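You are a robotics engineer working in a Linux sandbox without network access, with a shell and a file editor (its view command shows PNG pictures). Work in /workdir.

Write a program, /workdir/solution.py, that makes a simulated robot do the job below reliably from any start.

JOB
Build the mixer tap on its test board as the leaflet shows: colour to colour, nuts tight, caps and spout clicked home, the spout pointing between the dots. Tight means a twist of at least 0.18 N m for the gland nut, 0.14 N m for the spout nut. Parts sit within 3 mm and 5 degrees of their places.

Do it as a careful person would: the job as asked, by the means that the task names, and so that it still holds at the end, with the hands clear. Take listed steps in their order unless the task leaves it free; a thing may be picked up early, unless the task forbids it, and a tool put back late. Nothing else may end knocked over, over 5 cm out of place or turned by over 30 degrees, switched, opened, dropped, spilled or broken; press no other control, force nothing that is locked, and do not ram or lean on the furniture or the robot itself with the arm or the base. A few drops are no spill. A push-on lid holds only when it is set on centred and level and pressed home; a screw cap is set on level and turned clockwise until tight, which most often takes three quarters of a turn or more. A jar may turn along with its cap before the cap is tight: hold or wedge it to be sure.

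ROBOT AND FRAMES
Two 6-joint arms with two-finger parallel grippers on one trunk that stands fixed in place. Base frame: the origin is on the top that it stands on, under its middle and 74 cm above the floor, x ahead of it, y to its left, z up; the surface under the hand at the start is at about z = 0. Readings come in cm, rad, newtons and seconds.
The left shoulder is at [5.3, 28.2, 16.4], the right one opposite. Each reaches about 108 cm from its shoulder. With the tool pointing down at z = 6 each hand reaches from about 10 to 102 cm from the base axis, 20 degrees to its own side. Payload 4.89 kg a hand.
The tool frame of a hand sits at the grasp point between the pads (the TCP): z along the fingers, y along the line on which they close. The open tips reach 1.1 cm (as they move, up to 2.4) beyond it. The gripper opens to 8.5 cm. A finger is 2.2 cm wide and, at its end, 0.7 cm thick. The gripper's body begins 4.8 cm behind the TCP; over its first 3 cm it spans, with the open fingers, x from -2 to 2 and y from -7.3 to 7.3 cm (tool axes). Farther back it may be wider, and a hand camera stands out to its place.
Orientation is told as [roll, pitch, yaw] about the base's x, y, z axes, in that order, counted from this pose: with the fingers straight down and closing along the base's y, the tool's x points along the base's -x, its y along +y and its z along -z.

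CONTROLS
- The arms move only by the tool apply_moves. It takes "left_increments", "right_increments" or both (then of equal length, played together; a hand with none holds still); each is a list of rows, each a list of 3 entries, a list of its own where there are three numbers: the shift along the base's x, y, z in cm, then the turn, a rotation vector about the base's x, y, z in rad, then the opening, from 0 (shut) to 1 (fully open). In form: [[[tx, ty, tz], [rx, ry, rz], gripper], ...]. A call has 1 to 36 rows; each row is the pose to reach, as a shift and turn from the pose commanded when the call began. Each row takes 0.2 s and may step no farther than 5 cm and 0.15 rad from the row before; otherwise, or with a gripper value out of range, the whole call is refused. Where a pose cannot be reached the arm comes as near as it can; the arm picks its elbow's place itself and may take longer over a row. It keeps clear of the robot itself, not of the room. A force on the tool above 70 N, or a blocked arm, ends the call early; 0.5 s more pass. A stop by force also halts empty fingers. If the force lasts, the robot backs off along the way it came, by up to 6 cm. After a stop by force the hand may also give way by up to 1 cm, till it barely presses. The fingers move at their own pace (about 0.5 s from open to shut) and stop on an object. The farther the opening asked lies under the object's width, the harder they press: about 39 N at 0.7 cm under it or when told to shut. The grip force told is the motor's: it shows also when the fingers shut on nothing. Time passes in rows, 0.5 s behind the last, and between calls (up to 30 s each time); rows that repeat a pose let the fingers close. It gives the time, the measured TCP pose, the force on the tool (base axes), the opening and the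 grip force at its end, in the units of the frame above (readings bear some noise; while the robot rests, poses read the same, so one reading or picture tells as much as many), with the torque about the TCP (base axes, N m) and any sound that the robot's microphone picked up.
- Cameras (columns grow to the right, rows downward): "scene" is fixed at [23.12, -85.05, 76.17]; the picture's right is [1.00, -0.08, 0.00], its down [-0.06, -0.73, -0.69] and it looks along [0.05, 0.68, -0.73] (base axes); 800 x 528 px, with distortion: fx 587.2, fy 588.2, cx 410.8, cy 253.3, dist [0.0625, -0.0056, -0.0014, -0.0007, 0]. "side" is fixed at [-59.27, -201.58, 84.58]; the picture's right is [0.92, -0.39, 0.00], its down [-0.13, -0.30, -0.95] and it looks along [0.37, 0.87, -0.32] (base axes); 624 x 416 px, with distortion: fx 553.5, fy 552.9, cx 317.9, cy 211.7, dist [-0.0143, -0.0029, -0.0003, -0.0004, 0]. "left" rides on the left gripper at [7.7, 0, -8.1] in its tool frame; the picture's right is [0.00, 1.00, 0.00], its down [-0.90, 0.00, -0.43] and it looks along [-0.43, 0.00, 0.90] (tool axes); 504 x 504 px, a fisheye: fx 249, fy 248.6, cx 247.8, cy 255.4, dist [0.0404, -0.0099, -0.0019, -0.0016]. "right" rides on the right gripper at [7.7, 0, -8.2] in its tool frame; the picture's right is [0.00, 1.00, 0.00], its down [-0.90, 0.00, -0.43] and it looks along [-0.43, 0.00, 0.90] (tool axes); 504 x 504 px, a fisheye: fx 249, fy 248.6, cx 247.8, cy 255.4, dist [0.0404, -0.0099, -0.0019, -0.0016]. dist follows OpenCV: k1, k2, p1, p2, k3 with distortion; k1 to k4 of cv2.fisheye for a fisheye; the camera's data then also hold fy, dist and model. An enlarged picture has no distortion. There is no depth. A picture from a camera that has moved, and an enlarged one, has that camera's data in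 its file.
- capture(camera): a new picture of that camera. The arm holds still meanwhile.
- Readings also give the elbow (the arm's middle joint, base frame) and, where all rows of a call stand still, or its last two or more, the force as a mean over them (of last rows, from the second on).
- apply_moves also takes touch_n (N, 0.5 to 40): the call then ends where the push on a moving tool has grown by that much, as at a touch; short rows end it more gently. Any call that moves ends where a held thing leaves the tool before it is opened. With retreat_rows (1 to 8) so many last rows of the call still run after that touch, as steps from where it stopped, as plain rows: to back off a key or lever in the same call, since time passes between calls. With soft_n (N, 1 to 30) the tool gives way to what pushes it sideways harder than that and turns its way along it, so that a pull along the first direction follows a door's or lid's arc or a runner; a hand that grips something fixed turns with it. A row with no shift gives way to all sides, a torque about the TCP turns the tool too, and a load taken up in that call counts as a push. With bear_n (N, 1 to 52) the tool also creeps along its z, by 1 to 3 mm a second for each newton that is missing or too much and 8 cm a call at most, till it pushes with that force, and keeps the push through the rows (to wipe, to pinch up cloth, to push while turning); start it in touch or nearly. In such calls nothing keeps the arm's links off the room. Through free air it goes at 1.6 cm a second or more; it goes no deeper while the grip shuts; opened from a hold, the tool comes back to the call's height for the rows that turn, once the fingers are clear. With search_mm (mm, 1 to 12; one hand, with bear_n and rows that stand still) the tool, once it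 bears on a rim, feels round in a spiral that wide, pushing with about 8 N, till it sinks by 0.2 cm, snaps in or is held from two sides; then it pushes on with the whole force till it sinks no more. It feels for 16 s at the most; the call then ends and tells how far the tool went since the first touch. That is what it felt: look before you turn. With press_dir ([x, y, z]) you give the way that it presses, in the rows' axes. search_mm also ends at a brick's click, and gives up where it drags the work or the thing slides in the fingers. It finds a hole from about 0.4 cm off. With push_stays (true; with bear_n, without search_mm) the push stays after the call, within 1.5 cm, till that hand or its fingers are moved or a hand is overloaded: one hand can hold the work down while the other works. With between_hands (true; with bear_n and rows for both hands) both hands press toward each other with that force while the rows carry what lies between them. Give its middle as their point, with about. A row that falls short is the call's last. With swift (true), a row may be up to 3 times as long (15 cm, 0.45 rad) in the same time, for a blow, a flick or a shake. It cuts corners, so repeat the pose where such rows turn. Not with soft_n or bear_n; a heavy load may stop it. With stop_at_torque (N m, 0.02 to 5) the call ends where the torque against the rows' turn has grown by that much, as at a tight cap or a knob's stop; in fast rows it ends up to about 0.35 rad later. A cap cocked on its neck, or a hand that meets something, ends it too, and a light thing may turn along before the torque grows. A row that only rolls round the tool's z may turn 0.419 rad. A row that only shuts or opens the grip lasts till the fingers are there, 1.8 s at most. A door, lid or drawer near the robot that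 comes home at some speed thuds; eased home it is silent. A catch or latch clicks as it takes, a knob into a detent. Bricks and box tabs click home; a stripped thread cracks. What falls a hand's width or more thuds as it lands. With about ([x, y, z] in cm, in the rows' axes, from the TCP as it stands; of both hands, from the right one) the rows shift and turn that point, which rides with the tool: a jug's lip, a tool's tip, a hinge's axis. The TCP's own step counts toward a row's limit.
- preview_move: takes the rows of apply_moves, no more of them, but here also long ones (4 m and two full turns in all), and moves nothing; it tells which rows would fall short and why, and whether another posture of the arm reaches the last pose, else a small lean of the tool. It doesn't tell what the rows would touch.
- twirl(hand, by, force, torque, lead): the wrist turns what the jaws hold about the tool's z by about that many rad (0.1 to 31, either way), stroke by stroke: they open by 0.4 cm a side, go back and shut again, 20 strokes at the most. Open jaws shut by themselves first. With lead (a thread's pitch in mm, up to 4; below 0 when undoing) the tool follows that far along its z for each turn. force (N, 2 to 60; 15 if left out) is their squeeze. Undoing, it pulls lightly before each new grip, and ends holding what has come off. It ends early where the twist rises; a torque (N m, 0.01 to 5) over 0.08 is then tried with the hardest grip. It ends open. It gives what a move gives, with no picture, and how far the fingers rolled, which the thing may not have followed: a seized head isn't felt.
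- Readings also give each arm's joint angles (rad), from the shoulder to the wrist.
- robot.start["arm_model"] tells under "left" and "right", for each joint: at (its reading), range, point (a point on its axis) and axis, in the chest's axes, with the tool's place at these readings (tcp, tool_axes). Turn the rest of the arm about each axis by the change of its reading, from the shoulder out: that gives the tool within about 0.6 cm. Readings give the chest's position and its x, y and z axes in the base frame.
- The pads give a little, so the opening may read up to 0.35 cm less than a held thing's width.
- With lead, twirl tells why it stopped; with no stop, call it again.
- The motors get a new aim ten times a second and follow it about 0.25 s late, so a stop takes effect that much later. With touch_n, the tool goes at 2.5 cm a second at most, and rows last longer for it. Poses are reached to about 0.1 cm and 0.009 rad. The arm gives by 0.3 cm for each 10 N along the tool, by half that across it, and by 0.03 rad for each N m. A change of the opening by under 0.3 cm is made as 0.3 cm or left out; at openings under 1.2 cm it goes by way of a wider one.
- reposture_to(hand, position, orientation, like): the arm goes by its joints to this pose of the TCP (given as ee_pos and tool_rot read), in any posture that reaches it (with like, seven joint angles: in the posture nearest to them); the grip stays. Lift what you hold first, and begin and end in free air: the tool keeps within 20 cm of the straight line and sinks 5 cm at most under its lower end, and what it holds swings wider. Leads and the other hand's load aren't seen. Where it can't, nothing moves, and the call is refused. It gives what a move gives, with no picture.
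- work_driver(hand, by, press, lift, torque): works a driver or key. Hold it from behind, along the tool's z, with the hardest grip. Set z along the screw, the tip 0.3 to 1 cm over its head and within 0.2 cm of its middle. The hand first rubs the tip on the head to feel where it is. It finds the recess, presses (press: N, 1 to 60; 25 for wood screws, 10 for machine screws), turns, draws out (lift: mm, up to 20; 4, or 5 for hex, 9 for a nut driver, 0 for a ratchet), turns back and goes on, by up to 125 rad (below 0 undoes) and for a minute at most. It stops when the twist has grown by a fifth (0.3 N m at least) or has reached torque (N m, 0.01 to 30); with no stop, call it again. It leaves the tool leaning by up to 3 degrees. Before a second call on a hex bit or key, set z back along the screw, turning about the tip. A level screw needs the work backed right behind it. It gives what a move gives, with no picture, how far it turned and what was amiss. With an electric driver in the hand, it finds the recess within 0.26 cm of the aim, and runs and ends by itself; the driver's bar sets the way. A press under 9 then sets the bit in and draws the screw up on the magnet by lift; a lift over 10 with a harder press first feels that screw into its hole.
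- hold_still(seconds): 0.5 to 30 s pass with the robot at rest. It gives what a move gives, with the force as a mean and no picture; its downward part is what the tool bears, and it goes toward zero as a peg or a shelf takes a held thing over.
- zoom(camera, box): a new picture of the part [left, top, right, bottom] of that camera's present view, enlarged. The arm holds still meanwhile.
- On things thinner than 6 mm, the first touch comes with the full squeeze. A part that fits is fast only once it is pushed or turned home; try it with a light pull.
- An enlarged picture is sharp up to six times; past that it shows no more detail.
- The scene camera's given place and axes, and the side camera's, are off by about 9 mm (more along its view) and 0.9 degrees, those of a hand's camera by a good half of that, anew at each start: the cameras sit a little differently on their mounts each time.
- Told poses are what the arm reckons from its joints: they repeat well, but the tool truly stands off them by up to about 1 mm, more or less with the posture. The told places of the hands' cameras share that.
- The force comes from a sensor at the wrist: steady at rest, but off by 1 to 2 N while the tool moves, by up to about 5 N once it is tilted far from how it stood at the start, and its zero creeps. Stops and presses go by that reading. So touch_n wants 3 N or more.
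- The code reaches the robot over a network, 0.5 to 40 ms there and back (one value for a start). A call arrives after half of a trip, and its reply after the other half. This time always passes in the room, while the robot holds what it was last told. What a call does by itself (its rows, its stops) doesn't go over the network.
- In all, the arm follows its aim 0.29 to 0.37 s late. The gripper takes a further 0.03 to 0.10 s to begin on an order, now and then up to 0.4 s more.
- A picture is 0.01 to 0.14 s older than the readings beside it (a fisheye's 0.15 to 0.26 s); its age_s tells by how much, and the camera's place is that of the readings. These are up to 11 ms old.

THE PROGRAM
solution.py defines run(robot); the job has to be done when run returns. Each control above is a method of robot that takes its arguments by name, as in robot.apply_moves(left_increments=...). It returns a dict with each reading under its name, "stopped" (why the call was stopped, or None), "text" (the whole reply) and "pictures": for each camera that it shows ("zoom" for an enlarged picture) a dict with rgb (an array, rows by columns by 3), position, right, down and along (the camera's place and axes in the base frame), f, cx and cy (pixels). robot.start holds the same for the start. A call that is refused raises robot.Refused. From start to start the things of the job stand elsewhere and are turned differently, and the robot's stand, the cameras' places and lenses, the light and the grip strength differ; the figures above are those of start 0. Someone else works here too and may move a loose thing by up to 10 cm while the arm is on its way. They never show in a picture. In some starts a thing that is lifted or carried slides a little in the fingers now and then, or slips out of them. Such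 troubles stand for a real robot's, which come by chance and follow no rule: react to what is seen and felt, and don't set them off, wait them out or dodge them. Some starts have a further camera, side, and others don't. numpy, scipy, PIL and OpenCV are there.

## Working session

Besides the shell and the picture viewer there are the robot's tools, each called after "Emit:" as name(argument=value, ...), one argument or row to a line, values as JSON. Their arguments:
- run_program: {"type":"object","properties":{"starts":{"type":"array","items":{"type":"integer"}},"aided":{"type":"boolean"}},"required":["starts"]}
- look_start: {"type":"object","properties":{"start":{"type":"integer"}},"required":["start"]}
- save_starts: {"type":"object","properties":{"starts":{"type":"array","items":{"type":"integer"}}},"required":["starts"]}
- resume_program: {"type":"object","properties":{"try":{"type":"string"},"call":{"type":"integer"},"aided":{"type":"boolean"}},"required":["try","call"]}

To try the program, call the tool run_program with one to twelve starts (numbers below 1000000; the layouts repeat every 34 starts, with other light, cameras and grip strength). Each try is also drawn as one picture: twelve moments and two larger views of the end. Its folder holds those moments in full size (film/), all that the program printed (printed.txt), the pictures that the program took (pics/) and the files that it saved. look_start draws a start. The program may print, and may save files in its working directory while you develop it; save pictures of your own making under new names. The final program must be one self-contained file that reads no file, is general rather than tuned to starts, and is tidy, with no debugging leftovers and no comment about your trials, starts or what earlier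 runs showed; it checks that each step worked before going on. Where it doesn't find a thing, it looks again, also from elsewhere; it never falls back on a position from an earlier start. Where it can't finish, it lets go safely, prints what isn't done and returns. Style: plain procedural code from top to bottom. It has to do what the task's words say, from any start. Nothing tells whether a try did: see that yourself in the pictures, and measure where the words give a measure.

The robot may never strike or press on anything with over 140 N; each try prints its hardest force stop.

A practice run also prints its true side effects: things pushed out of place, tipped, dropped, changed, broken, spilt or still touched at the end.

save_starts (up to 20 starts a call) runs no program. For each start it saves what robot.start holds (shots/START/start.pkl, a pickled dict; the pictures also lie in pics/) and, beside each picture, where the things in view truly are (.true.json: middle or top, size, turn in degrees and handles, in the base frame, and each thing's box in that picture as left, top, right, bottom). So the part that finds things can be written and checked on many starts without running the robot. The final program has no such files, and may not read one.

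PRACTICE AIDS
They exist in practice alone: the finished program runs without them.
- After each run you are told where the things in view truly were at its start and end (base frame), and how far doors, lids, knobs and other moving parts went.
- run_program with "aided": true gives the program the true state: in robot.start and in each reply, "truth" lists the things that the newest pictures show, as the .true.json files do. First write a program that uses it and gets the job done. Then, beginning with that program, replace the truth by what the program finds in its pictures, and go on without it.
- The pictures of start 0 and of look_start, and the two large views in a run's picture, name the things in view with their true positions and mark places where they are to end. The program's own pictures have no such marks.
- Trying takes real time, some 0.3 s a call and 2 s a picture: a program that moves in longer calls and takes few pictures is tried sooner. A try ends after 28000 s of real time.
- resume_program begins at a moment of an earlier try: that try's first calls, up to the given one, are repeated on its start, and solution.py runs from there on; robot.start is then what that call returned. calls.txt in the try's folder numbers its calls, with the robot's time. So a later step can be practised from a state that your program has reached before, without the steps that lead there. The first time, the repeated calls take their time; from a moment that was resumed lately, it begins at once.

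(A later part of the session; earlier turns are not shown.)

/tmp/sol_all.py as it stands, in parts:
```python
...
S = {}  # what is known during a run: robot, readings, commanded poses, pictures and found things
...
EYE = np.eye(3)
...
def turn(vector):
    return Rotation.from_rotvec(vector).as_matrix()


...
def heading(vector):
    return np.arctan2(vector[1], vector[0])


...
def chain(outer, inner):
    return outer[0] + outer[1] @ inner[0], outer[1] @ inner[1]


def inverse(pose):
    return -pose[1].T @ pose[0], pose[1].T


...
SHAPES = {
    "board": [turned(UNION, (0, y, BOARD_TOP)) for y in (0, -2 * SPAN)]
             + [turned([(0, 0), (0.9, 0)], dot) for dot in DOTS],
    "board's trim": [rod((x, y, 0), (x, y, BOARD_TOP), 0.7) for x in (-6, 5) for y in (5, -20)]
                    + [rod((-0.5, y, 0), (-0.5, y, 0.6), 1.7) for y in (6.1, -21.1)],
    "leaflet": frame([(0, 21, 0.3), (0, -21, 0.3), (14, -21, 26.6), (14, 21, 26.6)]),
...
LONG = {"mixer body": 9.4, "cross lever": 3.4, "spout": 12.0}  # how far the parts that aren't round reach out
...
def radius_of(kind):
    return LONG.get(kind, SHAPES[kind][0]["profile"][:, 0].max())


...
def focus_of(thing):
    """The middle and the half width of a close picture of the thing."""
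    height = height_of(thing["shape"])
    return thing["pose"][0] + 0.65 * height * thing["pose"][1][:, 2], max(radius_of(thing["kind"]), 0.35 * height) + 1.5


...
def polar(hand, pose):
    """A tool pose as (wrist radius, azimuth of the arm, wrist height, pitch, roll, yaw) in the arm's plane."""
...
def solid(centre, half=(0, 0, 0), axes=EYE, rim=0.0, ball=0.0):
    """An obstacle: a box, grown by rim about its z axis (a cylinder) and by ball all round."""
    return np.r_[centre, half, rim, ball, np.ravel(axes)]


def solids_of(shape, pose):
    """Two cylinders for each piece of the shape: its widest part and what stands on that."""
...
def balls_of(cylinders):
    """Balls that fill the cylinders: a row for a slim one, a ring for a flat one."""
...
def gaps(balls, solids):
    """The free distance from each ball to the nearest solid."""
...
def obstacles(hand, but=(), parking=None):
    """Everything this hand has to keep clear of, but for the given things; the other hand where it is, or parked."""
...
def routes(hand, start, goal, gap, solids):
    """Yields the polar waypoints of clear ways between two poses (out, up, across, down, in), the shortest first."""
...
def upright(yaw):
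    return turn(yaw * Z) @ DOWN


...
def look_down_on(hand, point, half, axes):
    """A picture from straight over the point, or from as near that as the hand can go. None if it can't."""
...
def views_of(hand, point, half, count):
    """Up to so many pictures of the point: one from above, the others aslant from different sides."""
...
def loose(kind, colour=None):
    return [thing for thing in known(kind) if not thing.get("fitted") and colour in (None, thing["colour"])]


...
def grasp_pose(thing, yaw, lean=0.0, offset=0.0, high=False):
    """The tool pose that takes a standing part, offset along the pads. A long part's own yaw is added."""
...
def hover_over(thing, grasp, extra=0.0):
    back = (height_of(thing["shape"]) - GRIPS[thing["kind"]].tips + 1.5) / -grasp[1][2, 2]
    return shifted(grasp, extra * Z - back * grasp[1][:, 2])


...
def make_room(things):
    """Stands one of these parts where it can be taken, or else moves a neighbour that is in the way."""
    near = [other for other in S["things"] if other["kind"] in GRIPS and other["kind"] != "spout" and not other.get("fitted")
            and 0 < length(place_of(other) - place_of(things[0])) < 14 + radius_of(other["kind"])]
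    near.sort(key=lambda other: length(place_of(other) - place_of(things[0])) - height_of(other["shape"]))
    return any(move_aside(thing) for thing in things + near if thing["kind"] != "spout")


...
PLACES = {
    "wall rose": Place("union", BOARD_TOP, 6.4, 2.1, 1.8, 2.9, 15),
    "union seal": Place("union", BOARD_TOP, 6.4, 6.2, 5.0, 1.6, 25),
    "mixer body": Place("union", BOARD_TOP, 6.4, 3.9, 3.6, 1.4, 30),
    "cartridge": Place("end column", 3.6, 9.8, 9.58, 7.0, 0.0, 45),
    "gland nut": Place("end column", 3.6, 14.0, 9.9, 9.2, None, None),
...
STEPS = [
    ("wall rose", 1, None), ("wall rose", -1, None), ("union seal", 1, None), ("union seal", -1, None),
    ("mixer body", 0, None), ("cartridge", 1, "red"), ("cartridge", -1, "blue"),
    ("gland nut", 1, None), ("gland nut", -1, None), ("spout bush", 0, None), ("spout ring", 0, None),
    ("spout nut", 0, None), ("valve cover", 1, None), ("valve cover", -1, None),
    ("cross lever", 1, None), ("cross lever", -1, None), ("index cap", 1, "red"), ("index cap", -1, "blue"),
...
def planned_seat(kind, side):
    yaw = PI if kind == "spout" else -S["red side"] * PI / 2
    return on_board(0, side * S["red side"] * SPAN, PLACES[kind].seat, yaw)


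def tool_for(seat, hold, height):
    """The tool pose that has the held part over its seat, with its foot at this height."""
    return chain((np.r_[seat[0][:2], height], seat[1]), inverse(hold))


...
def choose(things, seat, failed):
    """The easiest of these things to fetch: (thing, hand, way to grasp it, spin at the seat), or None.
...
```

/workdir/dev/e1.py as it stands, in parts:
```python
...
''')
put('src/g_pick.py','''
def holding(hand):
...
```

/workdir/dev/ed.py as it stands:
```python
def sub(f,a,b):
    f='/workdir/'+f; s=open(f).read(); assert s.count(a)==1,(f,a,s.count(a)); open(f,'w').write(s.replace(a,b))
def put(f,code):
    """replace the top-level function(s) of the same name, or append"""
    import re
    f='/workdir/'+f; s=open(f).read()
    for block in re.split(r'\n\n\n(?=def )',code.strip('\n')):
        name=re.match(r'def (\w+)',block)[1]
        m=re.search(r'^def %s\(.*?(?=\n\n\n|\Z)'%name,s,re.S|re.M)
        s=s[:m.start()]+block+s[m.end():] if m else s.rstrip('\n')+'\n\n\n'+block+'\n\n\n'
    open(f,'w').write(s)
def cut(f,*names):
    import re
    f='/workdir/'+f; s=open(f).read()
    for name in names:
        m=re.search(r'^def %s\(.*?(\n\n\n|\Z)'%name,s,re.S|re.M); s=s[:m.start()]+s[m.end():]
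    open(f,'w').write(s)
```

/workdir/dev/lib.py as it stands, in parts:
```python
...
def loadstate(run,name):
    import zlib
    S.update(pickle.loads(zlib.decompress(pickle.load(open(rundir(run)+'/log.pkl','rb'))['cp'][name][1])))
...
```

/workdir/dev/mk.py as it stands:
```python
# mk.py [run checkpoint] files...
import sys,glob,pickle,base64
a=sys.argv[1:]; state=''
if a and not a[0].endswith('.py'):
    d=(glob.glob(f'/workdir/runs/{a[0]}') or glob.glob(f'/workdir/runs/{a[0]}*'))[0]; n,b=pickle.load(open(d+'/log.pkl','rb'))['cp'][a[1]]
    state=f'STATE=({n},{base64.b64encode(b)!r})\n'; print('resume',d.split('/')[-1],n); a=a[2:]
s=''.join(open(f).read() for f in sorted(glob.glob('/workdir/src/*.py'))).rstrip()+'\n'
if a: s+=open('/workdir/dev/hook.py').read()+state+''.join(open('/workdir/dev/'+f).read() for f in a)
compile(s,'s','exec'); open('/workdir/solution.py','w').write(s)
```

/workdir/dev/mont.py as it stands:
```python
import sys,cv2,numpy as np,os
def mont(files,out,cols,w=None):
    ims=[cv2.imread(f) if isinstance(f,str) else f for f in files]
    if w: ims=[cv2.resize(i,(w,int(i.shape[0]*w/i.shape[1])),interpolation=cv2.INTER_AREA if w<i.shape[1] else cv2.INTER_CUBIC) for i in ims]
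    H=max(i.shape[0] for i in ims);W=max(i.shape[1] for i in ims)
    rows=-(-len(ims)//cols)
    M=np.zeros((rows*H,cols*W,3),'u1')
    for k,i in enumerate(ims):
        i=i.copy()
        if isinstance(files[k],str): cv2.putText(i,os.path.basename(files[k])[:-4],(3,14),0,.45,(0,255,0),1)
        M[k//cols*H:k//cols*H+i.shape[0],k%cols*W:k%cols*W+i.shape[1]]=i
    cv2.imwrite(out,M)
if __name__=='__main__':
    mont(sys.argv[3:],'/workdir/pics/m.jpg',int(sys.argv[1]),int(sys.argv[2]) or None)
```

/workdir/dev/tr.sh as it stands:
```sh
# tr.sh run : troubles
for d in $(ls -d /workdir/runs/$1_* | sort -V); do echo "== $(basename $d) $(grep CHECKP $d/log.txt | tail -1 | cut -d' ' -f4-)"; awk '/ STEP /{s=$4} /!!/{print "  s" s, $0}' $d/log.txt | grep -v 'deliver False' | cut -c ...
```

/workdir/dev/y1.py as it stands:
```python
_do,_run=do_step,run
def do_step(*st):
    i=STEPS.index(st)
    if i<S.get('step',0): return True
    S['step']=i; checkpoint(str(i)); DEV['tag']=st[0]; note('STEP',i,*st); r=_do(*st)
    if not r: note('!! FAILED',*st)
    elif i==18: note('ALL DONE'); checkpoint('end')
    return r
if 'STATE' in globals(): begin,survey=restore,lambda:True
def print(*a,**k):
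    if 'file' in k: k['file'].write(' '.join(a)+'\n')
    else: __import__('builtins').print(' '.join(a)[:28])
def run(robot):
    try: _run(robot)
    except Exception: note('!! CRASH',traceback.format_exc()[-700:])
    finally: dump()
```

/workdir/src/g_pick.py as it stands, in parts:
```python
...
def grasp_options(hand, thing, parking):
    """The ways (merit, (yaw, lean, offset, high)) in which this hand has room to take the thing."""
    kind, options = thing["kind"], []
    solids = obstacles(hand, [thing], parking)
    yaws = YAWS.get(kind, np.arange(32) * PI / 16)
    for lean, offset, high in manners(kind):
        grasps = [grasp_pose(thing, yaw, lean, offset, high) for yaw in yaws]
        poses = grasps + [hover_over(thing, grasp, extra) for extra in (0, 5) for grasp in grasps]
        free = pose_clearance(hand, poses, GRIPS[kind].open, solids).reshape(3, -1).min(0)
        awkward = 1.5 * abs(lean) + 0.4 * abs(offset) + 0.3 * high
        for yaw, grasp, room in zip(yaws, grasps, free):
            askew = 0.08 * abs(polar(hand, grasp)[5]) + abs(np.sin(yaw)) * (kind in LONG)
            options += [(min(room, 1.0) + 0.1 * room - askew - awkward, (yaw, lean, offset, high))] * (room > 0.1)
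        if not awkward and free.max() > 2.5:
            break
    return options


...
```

```bash
cd /workdir/dev; cat > feas.py <<'E'
# offline planning feasibility: feas.py first last [random]
from lib import *
import lib
runs=[d.split('/')[-1] for d in sorted(glob.glob('/workdir/runs/04[17]_*'))]
KINDS=[(k,c) for k,s,c in STEPS[:-1]]
def way_to(h,g,*o):
    return [g] if next(routes(h,S['aim'][h],g,S['gap'][h],obstacles(h)),None) else None
def travel(h,g):
    if way_to(h,g): S['aim'][h]=g; return True
    return False
def set_jaws(h,g): S['jaws'][h]=S['gap'][h]=g
def carry_over(h,t,g,e,*a):
    if not travel(h,hover_over(t,g)): log.append('carry:nohover'); return
    t['pose']=chain(e,chain(inverse(g),t['pose'])); S['aim'][h]=hover_over(t,e); log.append('moved '+t['kind'])
lib.way_to,lib.travel,lib.set_jaws,lib.carry_over,lib.look_round=way_to,travel,set_jaws,carry_over,lambda *a:None
lib.look=lambda h,p,half:{'tool':S['aim'][h]}
lib.in_sight=lambda p,x:np.ones(3)
for n in range(int(sys.argv[1]),int(sys.argv[2])):
    try: loadstate(runs[n%len(runs)],'0')
    except Exception: continue
    t0=time.time(); rng=np.random.default_rng(n); log=[]
    if len(sys.argv)>3:
        S['things']=[t for t in S['things'] if t['kind'] in('stand','spout')]
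        for k,c in sorted(KINDS,key=lambda k:-radius_of(k[0])):
            while 1:
                pose=(S['board'][0]+np.r_[rng.uniform(-26,26),rng.uniform(-50,50),0],turn(rng.uniform(0,7)*Z))
                B=balls_of(solids_of(SHAPES[k],pose)); B[:,2]=1
                leaf=solid(chain(S['leaflet'],(np.r_[8,0,0],EYE))[0],(9,21,9),S['leaflet'][1])
                if gaps(B,[o for o in obstacles('left') if o[2]<15]+[leaf]).min()>2: break
            S['things'].append(dict(kind=k,shape=SHAPES[k],pose=pose,colour=c,fit=.8))
    for i,(k,side,c) in enumerate(STEPS):
        planned=planned_seat(k,side)
        for _ in range(4):
            if not loose(k,c): log.append('s%d none'%i); break
            ch=choose(loose(k,c),planned,[])
            if ch is None:
                log.append('s%d %s'%(i,loose(k,c)[0]['pose'][0][:2].round(1)))
                if not make_room(loose(k,c)): log.append('FAIL'); break
                continue
            t,h,way,spin=ch
            g=grasp_pose(t,*way); hold=chain(inverse(g),t['pose']); seat=chain(planned,spin)
            if not look_down_on(h,planned[0]+2*Z,2.7,upright(heading(-tool_for(seat,hold,0)[1][:,0]))): log.append('s%d NOSEATLOOK'%i)
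            if not look_down_on(h,*focus_of(t),g[1]): log.append('s%d NOLOOK'%i)
            if not travel(h,hover_over(t,g)): log.append('s%d NOHOVER'%i)
            t.update(pose=seat,fitted=True); S['aim'][h]=hover_over(t,tool_for(seat,hold,PLACES[k].seat))
            if len(views_of(h,*focus_of(t),2))<2: log.append('s%d NOVIEWS'%i)
            break
        else: log.append('FAIL loop')
    print(n,runs[n%len(runs)],'%.0fs'%(time.time()-t0),*log,sep='; ',flush=True)
E
(OMP_NUM_THREADS=1 timeout 560 python feas.py 0 24 > /tmp/f1.txt 2>&1 &) ; OMP_NUM_THREADS=1 timeout 560 python feas.py 100 140 r > /tmp/f2.txt 2>&1; cut -c1-220 /tmp/f1.txt /tmp/f2.txt
```

```text
Traceback (most recent call last):
  File "/workdir/dev/feas.py", line 35, in <module>
    ch=choose(loose(k,c),planned,[])
  File "/tmp/sol_all.py", line 1504, in choose
    ways = [(merit, thing, way) for thing in things for merit, way in grasp_options(hand, thing, parking)
                                                                      ~~~~~~~~~~~~~^^^^^^^^^^^^^^^^^^^^^^
  File "/tmp/sol_all.py", line 1050, in grasp_options
    options += [(min(room, 1.0) + 0.1 * room - askew - awkward, (yaw, lean, offset, high))] * (room > 0.1)
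               ~~~~~~~~~~~~~~~~~~~~~~~~~~~~~~~~~~~~~~~~~~~~~~~~~~~~~~~~~~~~~~~~~~~~~~~~~~~~~^~~~~~~~~~~~~~
TypeError: can't multiply sequence by non-int of type 'numpy.bool'
Traceback (most recent call last):
  File "/workdir/dev/feas.py", line 35, in <module>
    ch=choose(loose(k,c),planned,[])
  File "/tmp/sol_all.py", line 1504, in choose
    ways = [(merit, thing, way) for thing in things for merit, way in grasp_options(hand, thing, parking)
                                                                      ~~~~~~~~~~~~~^^^^^^^^^^^^^^^^^^^^^^
  File "/tmp/sol_all.py", line 1050, in grasp_options
    options += [(min(room, 1.0) + 0.1 * room - askew - awkward, (yaw, lean, offset, high))] * (room > 0.1)
               ~~~~~~~~~~~~~~~~~~~~~~~~~~~~~~~~~~~~~~~~~~~~~~~~~~~~~~~~~~~~~~~~~~~~~~~~~~~~~^~~~~~~~~~~~~~
TypeError: can't multiply sequence by non-int of type 'numpy.bool'
```

```bash
cd /workdir/dev; python - <<'E'
from ed import *
sub('src/g_pick.py','''            askew = 0.08 * abs(polar(hand, grasp)[5]) + abs(np.sin(yaw)) * (kind in LONG)
            options += [(min(room, 1.0) + 0.1 * room - askew - awkward, (yaw, lean, offset, high))] * (room > 0.1)
''','''            if room > 0.1:
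                askew = 0.08 * abs(polar(hand, grasp)[5]) + abs(np.sin(yaw)) * (kind in LONG)
                options.append((min(room, 1.0) + 0.1 * room - askew - awkward, (yaw, lean, offset, high)))
''')
E
(OMP_NUM_THREADS=1 timeout 560 python feas.py 0 24 > /tmp/f1.txt 2>&1 &) ; OMP_NUM_THREADS=1 timeout 560 python feas.py 100 140 r > /tmp/f2.txt 2>&1; cut -c1-220 /tmp/f1.txt /tmp/f2.txt
```

```text
0; 041_start0; 208s; s3 [ 14.7 -34.6]; moved union seal
1; 041_start1; 156s
2; 041_start10; 151s
100; 041_start12; 137s
101; 041_start2; 297s
```

```bash
cd /workdir/dev; (OMP_NUM_THREADS=1 nohup nice -n 19 sh -c 'python feas.py 3 24 > /workdir/dev/f1.txt 2>&1; python feas.py 102 130 r > /workdir/dev/f2.txt 2>&1' >/dev/null 2>&1 &); sleep 5; python mk.py y1.py
```

```text
(no output)
```

Emit:
run_program(
  starts=[24,25,26,27,28,29,30,31,32,33,19,21],
)

```text
start 24: the program ran to its end; ended at 2592 s after 1431 calls; force stops 0; side effects: tap spout is still touched; picture: runs/052_start24/film.png
truly, at the start (base frame, cm): mixer body middle [27.3, 45.6, 3.1], turned 87.0 degrees; wall rose middle [49.1, 0.9, 0.8], turned -180.0 degrees; union seal middle [18.9, -4.1, 0.4], turned 122.0 degrees; red cartridge middle [23.0, -26.0, 3.5], turned 119.0 degrees; valve cover middle [8.3, 14.9, 1.0], turned -146.0 degrees; cross lever middle [19.0, 11.0, 0.9], turned 41.0 degrees; wall rose middle [34.8, -33.0, 0.8], turned -73.0 degrees; union seal middle [40.3, -19.9, 0.4], turned -170.0 degrees; blue cartridge middle [42.3, 2.2, 3.5], turned -168.0 degrees; valve cover middle [57.7, 34.2, 1.0], turned 108.0 degrees; cross lever middle [13.1, -8.1, 0.9], turned -80.0 degrees; spout bush middle [43.8, -11.0, 1.6], turned -149.0 degrees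; spout ring middle [55.1, -28.7, 0.4], turned 36.0 degrees; gland nut middle [38.4, 20.3, 0.7], turned -94.0 degrees; red index cap middle [41.4, 37.8, 0.6], turned -61.0 degrees; gland nut middle [33.7, 34.9, 0.7], turned -82.0 degrees
truly, at the end (base frame, cm): mixer body middle [-17.2, 74.2, 25.5], turned -144.0 degrees; wall rose middle [31.5, 17.5, 2.6], turned -165.0 degrees; union seal middle [31.5, 2.5, 5.4], turned 110.0 degrees; red cartridge middle [-10.0, 77.5, 28.5], turned 124.0 degrees; valve cover middle [-22.1, 68.6, 29.4], turned 131.0 degrees; cross lever middle [-9.4, 76.9, 30.2], turned 37.0 degrees; wall rose middle [31.5, 2.5, 2.6], turned -12.0 degrees; union seal middle [31.5, 17.6, 5.4], turned -126.0 degrees; blue cartridge middle [-22.2, 68.6, 29.3], turned 154.0 degrees; valve cover middle [-10.0, 77.4, 28.5], turned 57.0 degrees; cross lever middle [-21.5, 68.0, 31.1], turned -142.0 degrees; spout bush middle [-16.5, 73.5, 27.5], turned -171.0 degrees; spout ring middle [-16.2, 73.2, 28.6], turned 32.0 degrees; gland nut middle [-22.4, 68.8, 28.8], turned 81.0 degrees; red index cap middle [-9.0, 76.5, 31.6], turned -113.0 degrees; gland nut middle [-10.3, 77.7, 27.9], turned -143.0 degrees
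Not fitted: spout

start 25: the program ran to its end; ended at 1811 s after 896 calls; force stops 0; side effects: none; picture: runs/052_start25/film.png
truly, at the start (base frame, cm): mixer body middle [16.9, 8.9, 3.1], turned -53.0 degrees; wall rose middle [53.9, -34.7, 0.8], turned -47.0 degrees; union seal middle [22.2, -11.7, 0.4], turned 61.0 degrees; red cartridge middle [27.1, -34.9, 3.5], turned 85.0 degrees; valve cover middle [19.5, 31.8, 1.0], turned 70.0 degrees; cross lever middle [21.4, -20.7, 0.9], turned 81.0 degrees; wall rose middle [38.1, -43.9, 0.8], turned 145.0 degrees; union seal middle [32.5, -23.4, 0.4], turned -83.0 degrees; blue cartridge middle [39.1, 17.9, 3.5], turned 44.0 degrees; valve cover middle [43.7, 10.0, 1.0], turned -38.0 degrees; cross lever middle [44.6, -19.9, 0.9], turned 22.0 degrees; spout bush middle [34.5, -29.8, 1.6], turned 138.0 degrees; spout ring middle [45.0, -6.2, 0.4], turned -84.0 degrees; gland nut middle [27.8, 25.5, 0.7], turned -65.0 degrees; red index cap middle [53.6, 19.8, 0.6], turned -122.0 degrees; gland nut middle [36.5, 28.4, 0.7], turned 138.0 degrees
truly, at the end (base frame, cm): mixer body middle [31.5, 5.0, 6.7], turned -89.0 degrees; wall rose middle [31.5, 12.6, 2.6], turned 13.0 degrees; union seal middle [31.5, -2.5, 5.4], turned 61.0 degrees; valve cover middle [31.4, 12.4, 10.5], turned 55.0 degrees; cross lever middle [31.6, -2.5, 12.4], turned 90.0 degrees; wall rose middle [31.5, -2.5, 2.6], turned -156.0 degrees; union seal middle [31.5, 12.5, 5.4], turned -39.0 degrees; blue cartridge middle [31.6, -2.5, 10.5], turned 15.0 degrees; valve cover middle [31.6, -2.5, 10.5], turned -37.0 degrees; cross lever middle [31.4, 12.4, 12.4], turned 90.0 degrees; spout bush middle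 [31.5, 5.1, 9.0], turned -177.0 degrees; spout ring middle [31.5, 5.0, 10.2], turned -53.0 degrees; gland nut middle [31.6, -2.5, 9.9], turned -84.0 degrees; red index cap middle [31.4, 12.5, 14.0], turned -122.0 degrees; gland nut middle [31.4, 12.5, 9.9], turned 125.0 degrees; blue index cap middle [31.6, -2.5, 14.0], turned -93.0 degrees
The tap is built.

start 26: the program ran to its end; ended at 2247 s after 1086 calls; force stops 0; side effects: none; picture: runs/052_start26/film.png
truly, at the start (base frame, cm): mixer body middle [38.2, 6.5, 3.1], turned -95.0 degrees; wall rose middle [6.6, -13.9, 0.8], turned 171.0 degrees; union seal middle [30.0, -41.6, 0.4], turned -112.0 degrees; red cartridge middle [11.3, -24.4, 3.5], turned -55.0 degrees; valve cover middle [29.7, 0.8, 1.0], turned 31.0 degrees; cross lever middle [21.8, -57.8, 0.9], turned 18.0 degrees; wall rose middle [22.0, -46.9, 0.8], turned -83.0 degrees; union seal middle [35.9, -36.1, 0.4], turned -21.0 degrees; blue cartridge middle [36.9, -46.9, 3.5], turned -165.0 degrees; valve cover middle [37.2, -14.3, 1.0], turned 22.0 degrees; cross lever middle [10.6, -30.9, 0.9], turned -2.0 degrees; spout bush middle [22.0, -32.2, 1.6], turned -22.0 degrees; spout ring middle [40.0, -24.3, 0.4], turned 84.0 degrees; gland nut middle [12.3, 12.9, 0.7], turned -109.0 degrees; red index cap middle [31.3, 16.1, 0.6], turned -93.0 degrees; gland nut middle [26.3, 14.4, 0.7], turned -82.0 degrees
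truly, at the end (base frame, cm): mixer body middle [21.5, -9.9, 6.7], turned -90.0 degrees; wall rose middle [21.6, -2.5, 2.6], turned 171.0 degrees; union seal middle [21.6, -17.5, 5.4], turned -49.0 degrees; red cartridge middle [21.5, -2.5, 10.5], turned -25.0 degrees; valve cover middle [21.5, -17.5, 10.5], turned -14.0 degrees; cross lever middle [21.5, -2.5, 12.4], turned 89.0 degrees; wall rose middle [21.5, -17.5, 2.6], turned -53.0 degrees; union seal middle [21.5, -2.5, 5.4], turned 36.0 degrees; blue cartridge middle [21.5, -17.4, 10.5], turned -105.0 degrees; valve cover middle [21.5, -2.4, 10.5], turned 7.0 degrees; cross lever middle [21.5, -17.5, 12.4], turned 90.0 degrees; spout bush middle [21.5, -10.0, 9.0], turned -6.0 degrees; spout ring middle [21.5, -10.0, 10.2], turned 79.0 degrees; gland nut middle [21.5, -17.4, 9.9], turned -146.0 degrees; red index cap middle [21.5, -2.5, 14.0], turned -93.0 degrees; gland nut middle [21.5, -2.4, 9.9], turned -92.0 degrees
The tap is built.

start 27: the program ran to its end; ended at 2197 s after 1102 calls; force stops 0; side effects: none; picture: runs/052_start27/film.png
truly, at the start (base frame, cm): mixer body middle [29.4, 59.8, 3.1], turned -99.0 degrees; wall rose middle [22.6, 18.3, 0.8], turned 66.0 degrees; union seal middle [32.6, -9.4, 0.4], turned -22.0 degrees; red cartridge middle [39.3, 13.5, 3.5], turned -151.0 degrees; valve cover middle [22.4, 43.9, 1.0], turned 154.0 degrees; cross lever middle [59.6, -23.3, 0.9], turned 54.0 degrees; wall rose middle [14.4, -13.1, 0.8], turned -70.0 degrees; union seal middle [38.6, -5.9, 0.4], turned -109.0 degrees; blue cartridge middle [15.8, -30.9, 3.5], turned 155.0 degrees; valve cover middle [48.6, 28.7, 1.0], turned 120.0 degrees; cross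 lever middle [51.0, -3.7, 0.9], turned 96.0 degrees; spout bush middle [15.3, 7.8, 1.6], turned 124.0 degrees; spout ring middle [38.1, 0.5, 0.4], turned -70.0 degrees; gland nut middle [41.7, 23.6, 0.7], turned -96.0 degrees; red index cap middle [36.2, 35.0, 0.6], turned -125.0 degrees; gland nut middle [29.6, 41.7, 0.7], turned -103.0 degrees
truly, at the end (base frame, cm): mixer body middle [31.5, 15.0, 6.7], turned -89.0 degrees; wall rose middle [31.5, 7.5, 2.6], turned 110.0 degrees; union seal middle [31.5, 22.5, 5.4], turned 8.0 degrees; red cartridge middle [31.5, 22.5, 10.5], turned -135.0 degrees; valve cover middle [31.6, 7.5, 10.5], turned 125.0 degrees; cross lever middle [31.4, 22.5, 12.4], turned 90.0 degrees; wall rose middle [31.4, 22.5, 2.6], turned -55.0 degrees; union seal middle [31.5, 7.5, 5.4], turned -93.0 degrees; blue cartridge middle [31.6, 7.5, 10.5], turned -175.0 degrees; valve cover middle [31.4, 22.5, 10.5], turned 105.0 degrees; cross lever middle [31.7, 7.5, 12.4], turned 93.0 degrees; spout bush middle [31.6, 15.0, 9.0], turned 155.0 degrees; spout ring middle [31.6, 15.0, 10.2], turned -71.0 degrees; gland nut middle [31.4, 22.5, 9.9], turned -93.0 degrees; red index cap middle [31.5, 22.5, 14.0], turned -95.0 degrees; gland nut middle [31.6, 7.5, 9.9], turned 173.0 degrees
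The tap is built.

start 28: the program ran to its end; ended at 1780 s after 927 calls; force stops 0; side effects: none; picture: runs/052_start28/film.png
truly, at the start (base frame, cm): mixer body middle [7.0, 15.4, 3.1], turned -117.0 degrees; wall rose middle [37.2, -38.8, 0.8], turned -144.0 degrees; union seal middle [30.1, -38.6, 0.4], turned -1.0 degrees; red cartridge middle [27.6, -31.1, 3.5], turned 175.0 degrees; valve cover middle [30.8, 24.6, 1.0], turned -167.0 degrees; cross lever middle [60.4, -16.6, 0.9], turned 9.0 degrees; wall rose middle [12.2, 0.4, 0.8], turned 44.0 degrees; union seal middle [10.9, -16.6, 0.4], turned 26.0 degrees; blue cartridge middle [37.8, 6.0, 3.5], turned -78.0 degrees; valve cover middle [21.1, 12.5, 1.0], turned 70.0 degrees; cross lever middle [28.7, -14.3, 0.9], turned -27.0 degrees; spout bush middle [29.8, -21.2, 1.6], turned 79.0 degrees; spout ring middle [42.5, -19.6, 0.4], turned -117.0 degrees; gland nut middle [23.0, 24.7, 0.7], turned -110.0 degrees; red index cap middle [41.6, 18.0, 0.6], turned 31.0 degrees; gland nut middle [27.6, 31.7, 0.7], turned 84.0 degrees
truly, at the end (base frame, cm): mixer body middle [31.5, 5.0, 6.7], turned -89.0 degrees; wall rose middle [31.5, 12.5, 2.6], turned -74.0 degrees; union seal middle [31.5, -2.4, 5.4], turned 58.0 degrees; red cartridge middle [31.4, 12.5, 10.5], turned -125.0 degrees; valve cover middle [31.4, 12.5, 10.5], turned -168.0 degrees; cross lever middle [31.4, 12.5, 12.4], turned 90.0 degrees; wall rose middle [31.5, -2.5, 2.6], turned -19.0 degrees; blue cartridge middle [31.6, -2.5, 10.5], turned -78.0 degrees; valve cover middle [31.6, -2.5, 10.5], turned 70.0 degrees; cross lever middle [31.6, -2.6, 12.4], turned 90.0 degrees; spout bush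 middle [31.5, 5.0, 9.0], turned 110.0 degrees; spout ring middle [31.5, 5.0, 10.2], turned -85.0 degrees; gland nut middle [31.4, 12.5, 9.9], turned -130.0 degrees; red index cap middle [31.4, 12.5, 14.0], turned 30.0 degrees; gland nut middle [31.6, -2.5, 9.9], turned 43.0 degrees; blue index cap middle [31.6, -2.5, 14.0], turned -86.0 degrees
The tap is built.

start 29: the program ran to its end; ended at 2342 s after 1121 calls; force stops 0; side effects: none; picture: runs/052_start29/film.png
truly, at the start (base frame, cm): mixer body middle [16.2, 23.4, 3.1], turned -24.0 degrees; wall rose middle [47.0, 6.7, 0.8], turned 14.0 degrees; union seal middle [22.4, -43.4, 0.4], turned 157.0 degrees; red cartridge middle [40.2, -13.0, 3.5], turned -156.0 degrees; valve cover middle [25.2, 55.0, 1.0], turned -81.0 degrees; cross lever middle [38.9, -5.4, 0.9], turned 127.0 degrees; wall rose middle [30.3, -43.6, 0.8], turned 35.0 degrees; union seal middle [50.8, -37.0, 0.4], turned 145.0 degrees; blue cartridge middle [44.8, -17.1, 3.5], turned -94.0 degrees; valve cover middle [42.9, 15.1, 1.0], turned 114.0 degrees; cross lever middle [38.3, -21.2, 0.9], turned -159.0 degrees; spout bush middle [38.8, 2.6, 1.6], turned 60.0 degrees; spout ring middle [30.5, -28.0, 0.4], turned -175.0 degrees; gland nut middle [34.1, 24.0, 0.7], turned 78.0 degrees; red index cap middle [42.4, 29.5, 0.6], turned -116.0 degrees; gland nut middle [25.8, 36.4, 0.7], turned -116.0 degrees
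truly, at the end (base frame, cm): mixer body middle [31.5, 5.0, 6.7], turned -91.0 degrees; wall rose middle [31.5, 12.6, 2.6], turned 32.0 degrees; red cartridge middle [31.6, 12.5, 10.5], turned -127.0 degrees; valve cover middle [48.6, -38.5, 1.0], turned 30.0 degrees; cross lever middle [38.9, -5.4, 0.9], turned 127.0 degrees; wall rose middle [31.5, -2.5, 2.6], turned 115.0 degrees; union seal middle [31.6, 12.5, 5.4], turned -133.0 degrees; blue cartridge middle [31.5, -2.5, 10.5], turned -65.0 degrees; valve cover middle [31.6, 12.4, 10.5], turned 114.0 degrees; cross lever middle [38.3, -21.2, 0.9], turned -159.0 degrees; spout bush middle [31.6, 5.0, 9.0], turned 105.0 degrees; spout ring middle [31.5, 5.0, 10.2], turned -131.0 degrees; gland nut middle [31.6, 12.5, 9.9], turned 64.0 degrees; red index cap middle [42.4, 29.5, 0.6], turned -116.0 degrees; gland nut middle [31.4, -2.5, 9.9], turned -162.0 degrees; blue index cap middle [35.3, 30.0, 0.6], turned -84.0 degrees
Not fitted: valve cover, cro

start 30: the program ran to its end; ended at 1766 s after 783 calls; force stops 0; side effects: none; picture: runs/052_start30/film.png
truly, at the start (base frame, cm): mixer body middle [2.8, 22.4, 3.1], turned -114.0 degrees; wall rose middle [34.0, -23.2, 0.8], turned 130.0 degrees; union seal middle [25.8, -50.4, 0.4], turned 106.0 degrees; red cartridge middle [17.7, -60.9, 3.5], turned -28.0 degrees; valve cover middle [27.2, -11.2, 1.0], turned -9.0 degrees; cross lever middle [25.3, -33.8, 0.9], turned 69.0 degrees; wall rose middle [-9.2, -54.9, 0.8], turned -66.0 degrees; union seal middle [26.8, -70.0, 0.4], turned 137.0 degrees; blue cartridge middle [35.6, -16.0, 3.5], turned -16.0 degrees; valve cover middle [32.1, 10.7, 1.0], turned 177.0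 degrees; cross lever middle [36.0, -62.5, 0.9], turned -116.0 degrees; spout bush middle [10.0, -59.2, 1.6], turned -173.0 degrees; spout ring middle [3.6, -26.2, 0.4], turned -14.0 degrees; gland nut middle [12.1, 1.1, 0.7], turned -119.0 degrees; red index cap middle [20.3, -1.4, 0.6], turned -85.0 degrees; gland nut middle [20.5, 6.6, 0.7], turned -107.0 degrees
truly, at the end (base frame, cm): mixer body middle [16.5, -19.9, 6.7], turned -90.0 degrees; wall rose middle [16.5, -12.5, 2.6], turned 160.0 degrees; union seal middle [16.5, -27.5, 5.4], turned -158.0 degrees; red cartridge middle [17.7, -60.9, 3.5], turned -28.0 degrees; valve cover middle [27.2, -11.2, 1.0], turned -9.0 degrees; cross lever middle [25.3, -33.8, 0.9], turned 69.0 degrees; wall rose middle [16.5, -27.5, 2.6], turned 125.0 degrees; union seal middle [16.5, -12.5, 5.4], turned -102.0 degrees; blue cartridge middle [35.6, -16.0, 3.5], turned -16.0 degrees; valve cover middle [32.1, 10.7, 1.0], turned 177.0 degrees; cross lever middle [36.0, -62.5, 0.9], turned -116.0 degrees; spout bush middle [10.0, -59.2, 1.6], turned -173.0 degrees; spout ring middle [3.6, -26.2, 0.4], turned -14.0 degrees; gland nut middle [12.1, 1.1, 0.7], turned -119.0 degrees; red index cap middle [20.3, -1.4, 0.6], turned -85.0 degrees; gland nut middle [20.5, 6.6, 0.7], turned -107.0 degrees
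Not fitted: cartridge, cartr

start 31: the program ran to its end; ended at 2021 s after 1034 calls; force stops 0; side effects: none; picture: runs/052_start31/film.png
truly, at the start (base frame, cm): mixer body middle [51.3, 30.9, 3.1], turned -165.0 degrees; wall rose middle [19.6, -28.5, 0.8], turned -99.0 degrees; union seal middle [41.0, -48.4, 0.4], turned -152.0 degrees; red cartridge middle [20.0, -0.7, 3.5], turned 3.0 degrees; valve cover middle [13.5, 19.9, 1.0], turned -165.0 degrees; cross lever middle [38.9, -27.8, 0.9], turned -6.0 degrees; wall rose middle [53.9, -32.8, 0.8], turned 79.0 degrees; union seal middle [26.6, -31.3, 0.4], turned 51.0 degrees; blue cartridge middle [43.0, -1.8, 3.5], turned 5.0 degrees; valve cover middle [46.5, 4.8, 1.0], turned -138.0 degrees; cross lever middle [8.3, -15.8, 0.9], turned 77.0 degrees; spout bush middle [42.4, -12.6, 1.6], turned -3.0 degrees; spout ring middle [27.0, -24.7, 0.4], turned -16.0 degrees; gland nut middle [26.5, 13.6, 0.7], turned -20.0 degrees; red index cap middle [33.3, 19.6, 0.6], turned -54.0 degrees; gland nut middle [35.7, 25.8, 0.7], turned -119.0 degrees
truly, at the end (base frame, cm): mixer body middle [31.5, -5.0, 6.7], turned -90.0 degrees; wall rose middle [31.5, -12.5, 2.6], turned -99.0 degrees; union seal middle [31.5, 2.6, 5.4], turned -77.0 degrees; red cartridge middle [31.5, 2.5, 10.5], turned -13.0 degrees; valve cover middle [31.4, -12.5, 10.5], turned 151.0 degrees; cross lever middle [31.6, 2.5, 12.4], turned 90.0 degrees; wall rose middle [31.5, 2.5, 2.6], turned 122.0 degrees; union seal middle [31.5, -12.5, 5.4], turned 122.0 degrees; blue cartridge middle [31.4, -12.5, 10.5], turned 4.0 degrees; valve cover middle [31.5, 2.5, 10.5], turned -123.0 degrees;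 cross lever middle [31.4, -12.5, 12.4], turned 90.0 degrees; spout bush middle [31.5, -5.0, 9.0], turned 16.0 degrees; spout ring middle [31.5, -5.0, 10.2], turned 12.0 degrees; gland nut middle [31.4, -12.5, 9.9], turned -62.0 degrees; red index cap middle [31.5, 2.5, 14.0], turned -68.0 degrees; gland nut middle [31.5, 2.5, 9.9], turned -145.0 degrees
The tap is built.

start 32: the program ran to its end; ended at 1973 s after 977 calls; force stops 0; side effects: none; picture: runs/052_start32/film.png
truly, at the start (base frame, cm): mixer body middle [41.6, 6.3, 3.1], turned -84.0 degrees; wall rose middle [51.4, -40.3, 0.8], turned 43.0 degrees; union seal middle [15.8, -28.2, 0.4], turned 107.0 degrees; red cartridge middle [40.7, -12.3, 3.5], turned -127.0 degrees; valve cover middle [36.0, 56.4, 1.0], turned -22.0 degrees; cross lever middle [22.2, 12.1, 0.9], turned -111.0 degrees; wall rose middle [5.1, -23.3, 0.8], turned 97.0 degrees; union seal middle [29.1, -37.5, 0.4], turned -80.0 degrees; blue cartridge middle [49.6, -6.7, 3.5], turned -66.0 degrees; valve cover middle [45.4, 34.1, 1.0], turned 92.0 degrees; cross lever middle [40.4, -29.3, 0.9], turned -46.0 degrees; spout bush middle [29.0, -24.4, 1.6], turned -43.0 degrees; spout ring middle [26.4, -44.4, 0.4], turned -89.0 degrees; gland nut middle [27.8, 22.1, 0.7], turned -116.0 degrees; red index cap middle [48.5, 24.4, 0.6], turned -15.0 degrees; gland nut middle [33.3, 31.1, 0.7], turned -117.0 degrees
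truly, at the end (base frame, cm): mixer body middle [31.5, 5.0, 6.7], turned -89.0 degrees; wall rose middle [31.5, 12.5, 2.6], turned 103.0 degrees; union seal middle [31.6, -2.5, 5.4], turned 136.0 degrees; red cartridge middle [31.4, 12.6, 10.5], turned -112.0 degrees; valve cover middle [31.6, -2.5, 10.5], turned -23.0 degrees; cross lever middle [31.4, 12.6, 12.4], turned 90.0 degrees; wall rose middle [31.5, -2.5, 2.6], turned 127.0 degrees; union seal middle [31.5, 12.5, 5.4], turned -37.0 degrees; blue cartridge middle [31.6, -2.5, 10.5], turned -81.0 degrees; valve cover middle [31.4, 12.5, 10.5], turned 46.0 degrees; cross lever middle [31.6, -2.4, 12.4], turned -90.0 degrees; spout bush middle [31.6, 5.0, 9.0], turned -27.0 degrees; spout ring middle [31.5, 5.0, 10.2], turned -40.0 degrees; gland nut middle [31.6, -2.5, 9.9], turned 142.0 degrees; red index cap middle [31.4, 12.6, 14.0], turned -45.0 degrees; gland nut middle [31.4, 12.5, 9.9], turned -157.0 degrees
The tap is built.

start 33: the program ran to its end; ended at 1787 s after 910 calls; force stops 0; side effects: none; picture: runs/052_start33/film.png
truly, at the start (base frame, cm): mixer body middle [11.1, 23.0, 3.1], turned -93.0 degrees; wall rose middle [54.7, -27.8, 0.8], turned 41.0 degrees; union seal middle [45.5, -16.2, 0.4], turned -155.0 degrees; red cartridge middle [17.7, -30.8, 3.5], turned -44.0 degrees; valve cover middle [42.2, 14.2, 1.0], turned -48.0 degrees; cross lever middle [41.9, -7.0, 0.9], turned 115.0 degrees; wall rose middle [38.5, -27.8, 0.8], turned 167.0 degrees; union seal middle [35.2, -39.0, 0.4], turned -82.0 degrees; blue cartridge middle [23.4, 9.5, 3.5], turned -95.0 degrees; valve cover middle [37.6, 36.2, 1.0], turned -109.0 degrees; cross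 lever middle [24.2, -15.2, 0.9], turned -32.0 degrees; spout bush middle [41.7, 7.7, 1.6], turned 75.0 degrees; spout ring middle [38.8, 1.5, 0.4], turned -22.0 degrees; gland nut middle [23.9, 27.2, 0.7], turned -62.0 degrees; red index cap middle [33.4, 28.5, 0.6], turned -91.0 degrees; gland nut middle [46.8, 26.5, 0.7], turned -77.0 degrees
truly, at the end (base frame, cm): mixer body middle [31.5, 5.1, 6.7], turned -91.0 degrees; wall rose middle [31.5, 12.5, 2.6], turned 87.0 degrees; union seal middle [31.6, -2.5, 5.4], turned -124.0 degrees; red cartridge middle [31.6, 12.5, 10.5], turned 1.0 degrees; valve cover middle [31.6, 12.6, 10.5], turned -47.0 degrees; cross lever middle [31.6, 12.5, 12.4], turned 90.0 degrees; wall rose middle [31.5, -2.5, 2.6], turned -149.0 degrees; union seal middle [31.5, 12.5, 5.4], turned -7.0 degrees; blue cartridge middle [31.5, -2.4, 10.5], turned -96.0 degrees; valve cover middle [31.5, -2.5, 10.5], turned -168.0 degrees; cross lever middle [31.5, -2.4, 12.4], turned -92.0 degrees; spout bush middle [31.5, 5.0, 9.0], turned 74.0 degrees; spout ring middle [31.5, 5.0, 10.2], turned -83.0 degrees; gland nut middle [31.4, -2.4, 9.9], turned -120.0 degrees; red index cap middle [31.6, 12.5, 14.0], turned -121.0 degrees; gland nut middle [31.6, 12.6, 9.9], turned -117.0 degrees
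The tap is built.

start 19: the program ran to its end; ended at 2851 s after 1469 calls; force stops 0; side effects: none; picture: runs/052_start19/film.png
truly, at the start (base frame, cm): mixer body middle [36.1, 38.4, 3.1], turned -177.0 degrees; wall rose middle [19.3, -21.9, 0.8], turned -161.0 degrees; union seal middle [15.7, -34.9, 0.4], turned -10.0 degrees; red cartridge middle [36.1, -44.4, 3.5], turned -175.0 degrees; valve cover middle [5.5, 21.9, 1.0], turned -116.0 degrees; cross lever middle [-3.8, -10.3, 0.9], turned -162.0 degrees; wall rose middle [6.8, -28.8, 0.8], turned 112.0 degrees; union seal middle [27.8, -32.7, 0.4], turned 133.0 degrees; blue cartridge middle [34.2, -15.6, 3.5], turned -5.0 degrees; valve cover middle [24.4, 21.9, 1.0], turned -73.0 degrees; cross lever middle [10.9, -6.7, 0.9], turned -39.0 degrees; spout bush middle [39.5, -18.7, 1.6], turned 9.0 degrees; spout ring middle [34.1, -29.2, 0.4], turned -175.0 degrees; gland nut middle [15.3, 23.7, 0.7], turned -62.0 degrees; red index cap middle [35.8, 15.2, 0.6], turned -62.0 degrees; gland nut middle [25.8, 29.5, 0.7], turned -120.0 degrees
truly, at the end (base frame, cm): mixer body middle [21.5, 0.0, 6.7], turned -90.0 degrees; wall rose middle [21.5, 7.5, 2.6], turned -135.0 degrees; red cartridge middle [21.4, 7.5, 10.5], turned 179.0 degrees; valve cover middle [21.6, -7.5, 10.5], turned -85.0 degrees; cross lever middle [21.6, -7.4, 12.4], turned -90.0 degrees; wall rose middle [21.5, -7.5, 2.6], turned 127.0 degrees; union seal middle [21.5, 7.5, 5.4], turned 145.0 degrees; blue cartridge middle [21.5, -7.5, 10.5], turned -5.0 degrees; valve cover middle [21.5, 7.5, 10.5], turned -102.0 degrees; cross lever middle [21.4, 7.5, 12.4], turned 90.0 degrees; spout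 bush middle [21.6, 0.0, 9.0], turned 176.0 degrees; spout ring middle [21.5, 0.0, 10.2], turned 166.0 degrees; gland nut middle [21.6, -7.5, 9.9], turned -79.0 degrees; red index cap middle [21.4, 7.5, 14.0], turned -47.0 degrees; gland nut middle [21.4, 7.5, 9.9], turned -169.0 degrees; blue index cap middle [21.5, -7.5, 14.0], turned -175.0 degrees
Not fitted: spout

start 21: the program ran to its end; ended at 2177 s after 1125 calls; force stops 0; side effects: none; picture: runs/052_start21/film.png
truly, at the start (base frame, cm): mixer body middle [16.9, 16.6, 3.1], turned -60.0 degrees; wall rose middle [26.2, -39.4, 0.8], turned -89.0 degrees; union seal middle [34.6, -38.4, 0.4], turned -111.0 degrees; red cartridge middle [44.1, -31.5, 3.5], turned -133.0 degrees; valve cover middle [34.3, 5.8, 1.0], turned 86.0 degrees; cross lever middle [9.0, -10.4, 0.9], turned -58.0 degrees; wall rose middle [42.5, -25.0, 0.8], turned -173.0 degrees; union seal middle [20.2, -24.5, 0.4], turned -35.0 degrees; blue cartridge middle [14.4, -3.7, 3.5], turned -143.0 degrees; valve cover middle [13.5, 31.6, 1.0], turned 131.0 degrees; cross lever middle [15.2, -34.5, 0.9], turned 93.0 degrees; spout bush middle [43.2, -13.4, 1.6], turned 151.0 degrees; spout ring middle [34.8, -28.0, 0.4], turned 53.0 degrees; gland nut middle [27.4, 15.7, 0.7], turned -90.0 degrees; red index cap middle [43.6, 19.6, 0.6], turned 110.0 degrees; gland nut middle [28.3, 24.3, 0.7], turned -89.0 degrees
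truly, at the end (base frame, cm): mixer body middle [26.5, -5.0, 6.7], turned -91.0 degrees; wall rose middle [26.5, -12.4, 2.6], turned -59.0 degrees; union seal middle [26.5, 2.5, 5.4], turned -36.0 degrees; red cartridge middle [26.6, 2.5, 10.5], turned -88.0 degrees; valve cover middle [26.5, 2.5, 10.5], turned -34.0 degrees; cross lever middle [26.5, 2.5, 12.4], turned -90.0 degrees; wall rose middle [26.5, 2.5, 2.6], turned -99.0 degrees; union seal middle [26.5, -12.4, 5.4], turned -19.0 degrees; blue cartridge middle [26.4, -12.4, 10.5], turned -144.0 degrees; valve cover middle [26.4, -12.5, 10.5], turned 56.0 degrees; cross lever middle [26.4, -12.4, 12.4], turned 90.0 degrees; spout bush middle [26.5, -4.9, 9.0], turned 167.0 degrees; spout ring middle [26.5, -5.0, 10.2], turned 91.0 degrees; gland nut middle [26.6, 2.5, 9.9], turned -102.0 degrees; red index cap middle [26.6, 2.5, 14.0], turned -96.0 degrees; gland nut middle [26.4, -12.5, 9.9], turned -130.0 degrees
The tap is built.
```

```bash
cd /workdir; sh dev/tr.sh 052 150 7; cut -c1-200 dev/f1.txt dev/f2.txt | awk -F';' 'NF>3'; wc -l dev/f1.txt dev/f2.txt
```

```text
== 052_start19 18 t=2835 real=3945 cpu=487
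  s5 [363 p95] !! l apply [35.80 -39.46 16.52] F [-0.80 0.60 -1.20] g 0.00 {'stopped': 'the held thing left the tool'}
  s9 [657 p153] !! pick False 0.01
  s9 [688 p161] !! l apply [38.45 -12.70 15.56] F [0.70 0.40 -1.30] g 1.32 {'stopped': 'the held thing left the tool', 'heard': 'thud'}
  s11 [908 p206] !! l apply [44.70 49.22 14.85] F [0.50 1.50 -1.40] g 2.89 {'stopped': 'the held thing left the tool', 'heard': 'thud'}
  s18 [1465 p364] !! make_room False
  s18 [1465 p364] !! FAILED spout 0 None
== 052_start21 end t=2158 real=3362 cpu=239
  s16 [817 p174] !! pick False 0.01
  s18 [1037 p196] !! set_on False
  s18 [1077 p206] !! pick False 0.39
== 052_start24 18 t=1775 real=2659 cpu=215
  s5 [342 p100] !! r apply [23.04 -25.97 10.68] F [-0.20 -0.20 -0.60] g 0.00 {'stopped': 'the held thing left the tool'}
  s9 [603 p137] !! r apply [31.26 9.72 13.00] F [0.40 0.50 2.70] g 1.00 {'stopped': 'the held thing left the tool'}
  s18 [999 p198] !! set_on False
  s18 [1131 p211] !! seated False
  s18 [1131 p211] !! secure False
  s18 [1156 p214] !! seated False
  s18 [1156 p214] !! secure False
== 052_start25 end t=1795 real=2740 cpu=205
  s3 [254 p78] !! r apply [22.21 -11.70 2.47] F [-0.50 -0.30 0.20] g 2.20 {'stopped': 'the held thing left the tool'}
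== 052_start26 end t=2225 real=3084 cpu=320
  s9 [555 p117] !! r apply [22.21 -31.90 4.76] F [0.00 -0.90 0.90] g 3.53 {'right hand out of reach, approached as far as the arm can': "row 8 (row 8:
  s9 [556 p117] !! pick False 0.77
== 052_start27 end t=2183 real=3171 cpu=274
  s14 [805 p161] !! l apply [38.65 16.88 18.20] F [0.10 0.10 -0.30] g 1.11 {'stopped': 'the held thing left the tool', 'heard': 'thud'}
  s17 [984 p194] !! pick False 0.01
== 052_start28 end t=1764 real=2669 cpu=214
  s1 [175 p65] !! r apply [24.02 -1.32 9.89] F [0.40 0.50 0.00] g 4.62 {'stopped': 'the held thing left the tool'}
== 052_start29 13 t=1469 real=2218 cpu=189
  s2 [221 p73] !! still_held False ([0.00 0.00 2.52] d<-11.3 0.0 0.0>)
  s13 [748 p161] !! l apply [44.19 30.46 22.03] F [0.90 -0.50 1.40] g 3.52 {'stopped': 'the held thing left the tool', 'heard': 'thud'}
  s13 [775 p166] !! l apply [42.85 12.63 14.05] F [0.50 -0.40 1.60] g 3.88 {'stopped': 'the held thing left the tool', 'heard': 'thud'}
  s13 [841 p176] !! r apply [41.67 -35.25 3.50] F [-0.20 0.40 -1.10] g 5.84 {'right hand out of reach, approached as far as the arm can': "row 2 (row 
  s13 [1030 p211] !! r apply [20.49 -21.48 5.90] F [-1.00 -1.20 -1.60] g 3.84 {'stopped': 'the held thing left the tool'}
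  s13 [1060 p216] !! r apply [41.98 -42.61 4.31] F [-1.50 3.00 -0.20] g 4.52 {'right hand out of reach, approached as far as the arm can': "row 5 (row
  s13 [1103 p216] !! r apply [41.99 -42.59 14.21] F [-1.60 3.00 0.20] g 5.76 {'heard': 'thud'}
== 052_start30 5 t=1060 real=1400 cpu=191
  s3 [418 p136] !! press_home False
  s3 [418 p136] !! secure False
  s3 [468 p149] !! press_home False
  s3 [468 p149] !! secure False
  s3 [479 p152] !! press_home False
  s3 [479 p152] !! secure False
  s3 [527 p157] !! l apply [16.51 -27.37 8.21] F [2.00 -0.90 2.80] g 1.60 {'stopped': 'the held thing left the tool', 'head pan, tilt': [-0.3, 1.189]}
== 052_start31 end t=2002 real=2934 cpu=278
  s3 [309 p77] !! pick False 0.00
  s3 [336 p84] !! r apply [31.96 -36.10 2.56] F [0.30 0.50 -0.10] g 2.23 {'stopped': 'the held thing left the tool'}
== 052_start32 end t=1957 real=3668 cpu=605
  s14 [695 p154] !! pick False 0.05
== 052_start33 end t=1770 real=2784 cpu=210
3; 041_start11; 291s; s4 [20.9 42.2]; moved mixer body
9; 041_start7; 214s; s15 [37.5  7. ]; moved index cap; s15 [37.5  7. ]; FAIL
17; 047_start18; 134s; s13 NOHOVER
18; 047_start19; 110s; s4 [36.2 38.4]; moved mixer body; s8 none; s13 none; s18 [26.7 43.9]; FAIL
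20; 047_start21; 146s; s15 [ 15.2 -34.5]; moved cross lever
 20 dev/f1.txt
  4 dev/f2.txt
 24 total
```

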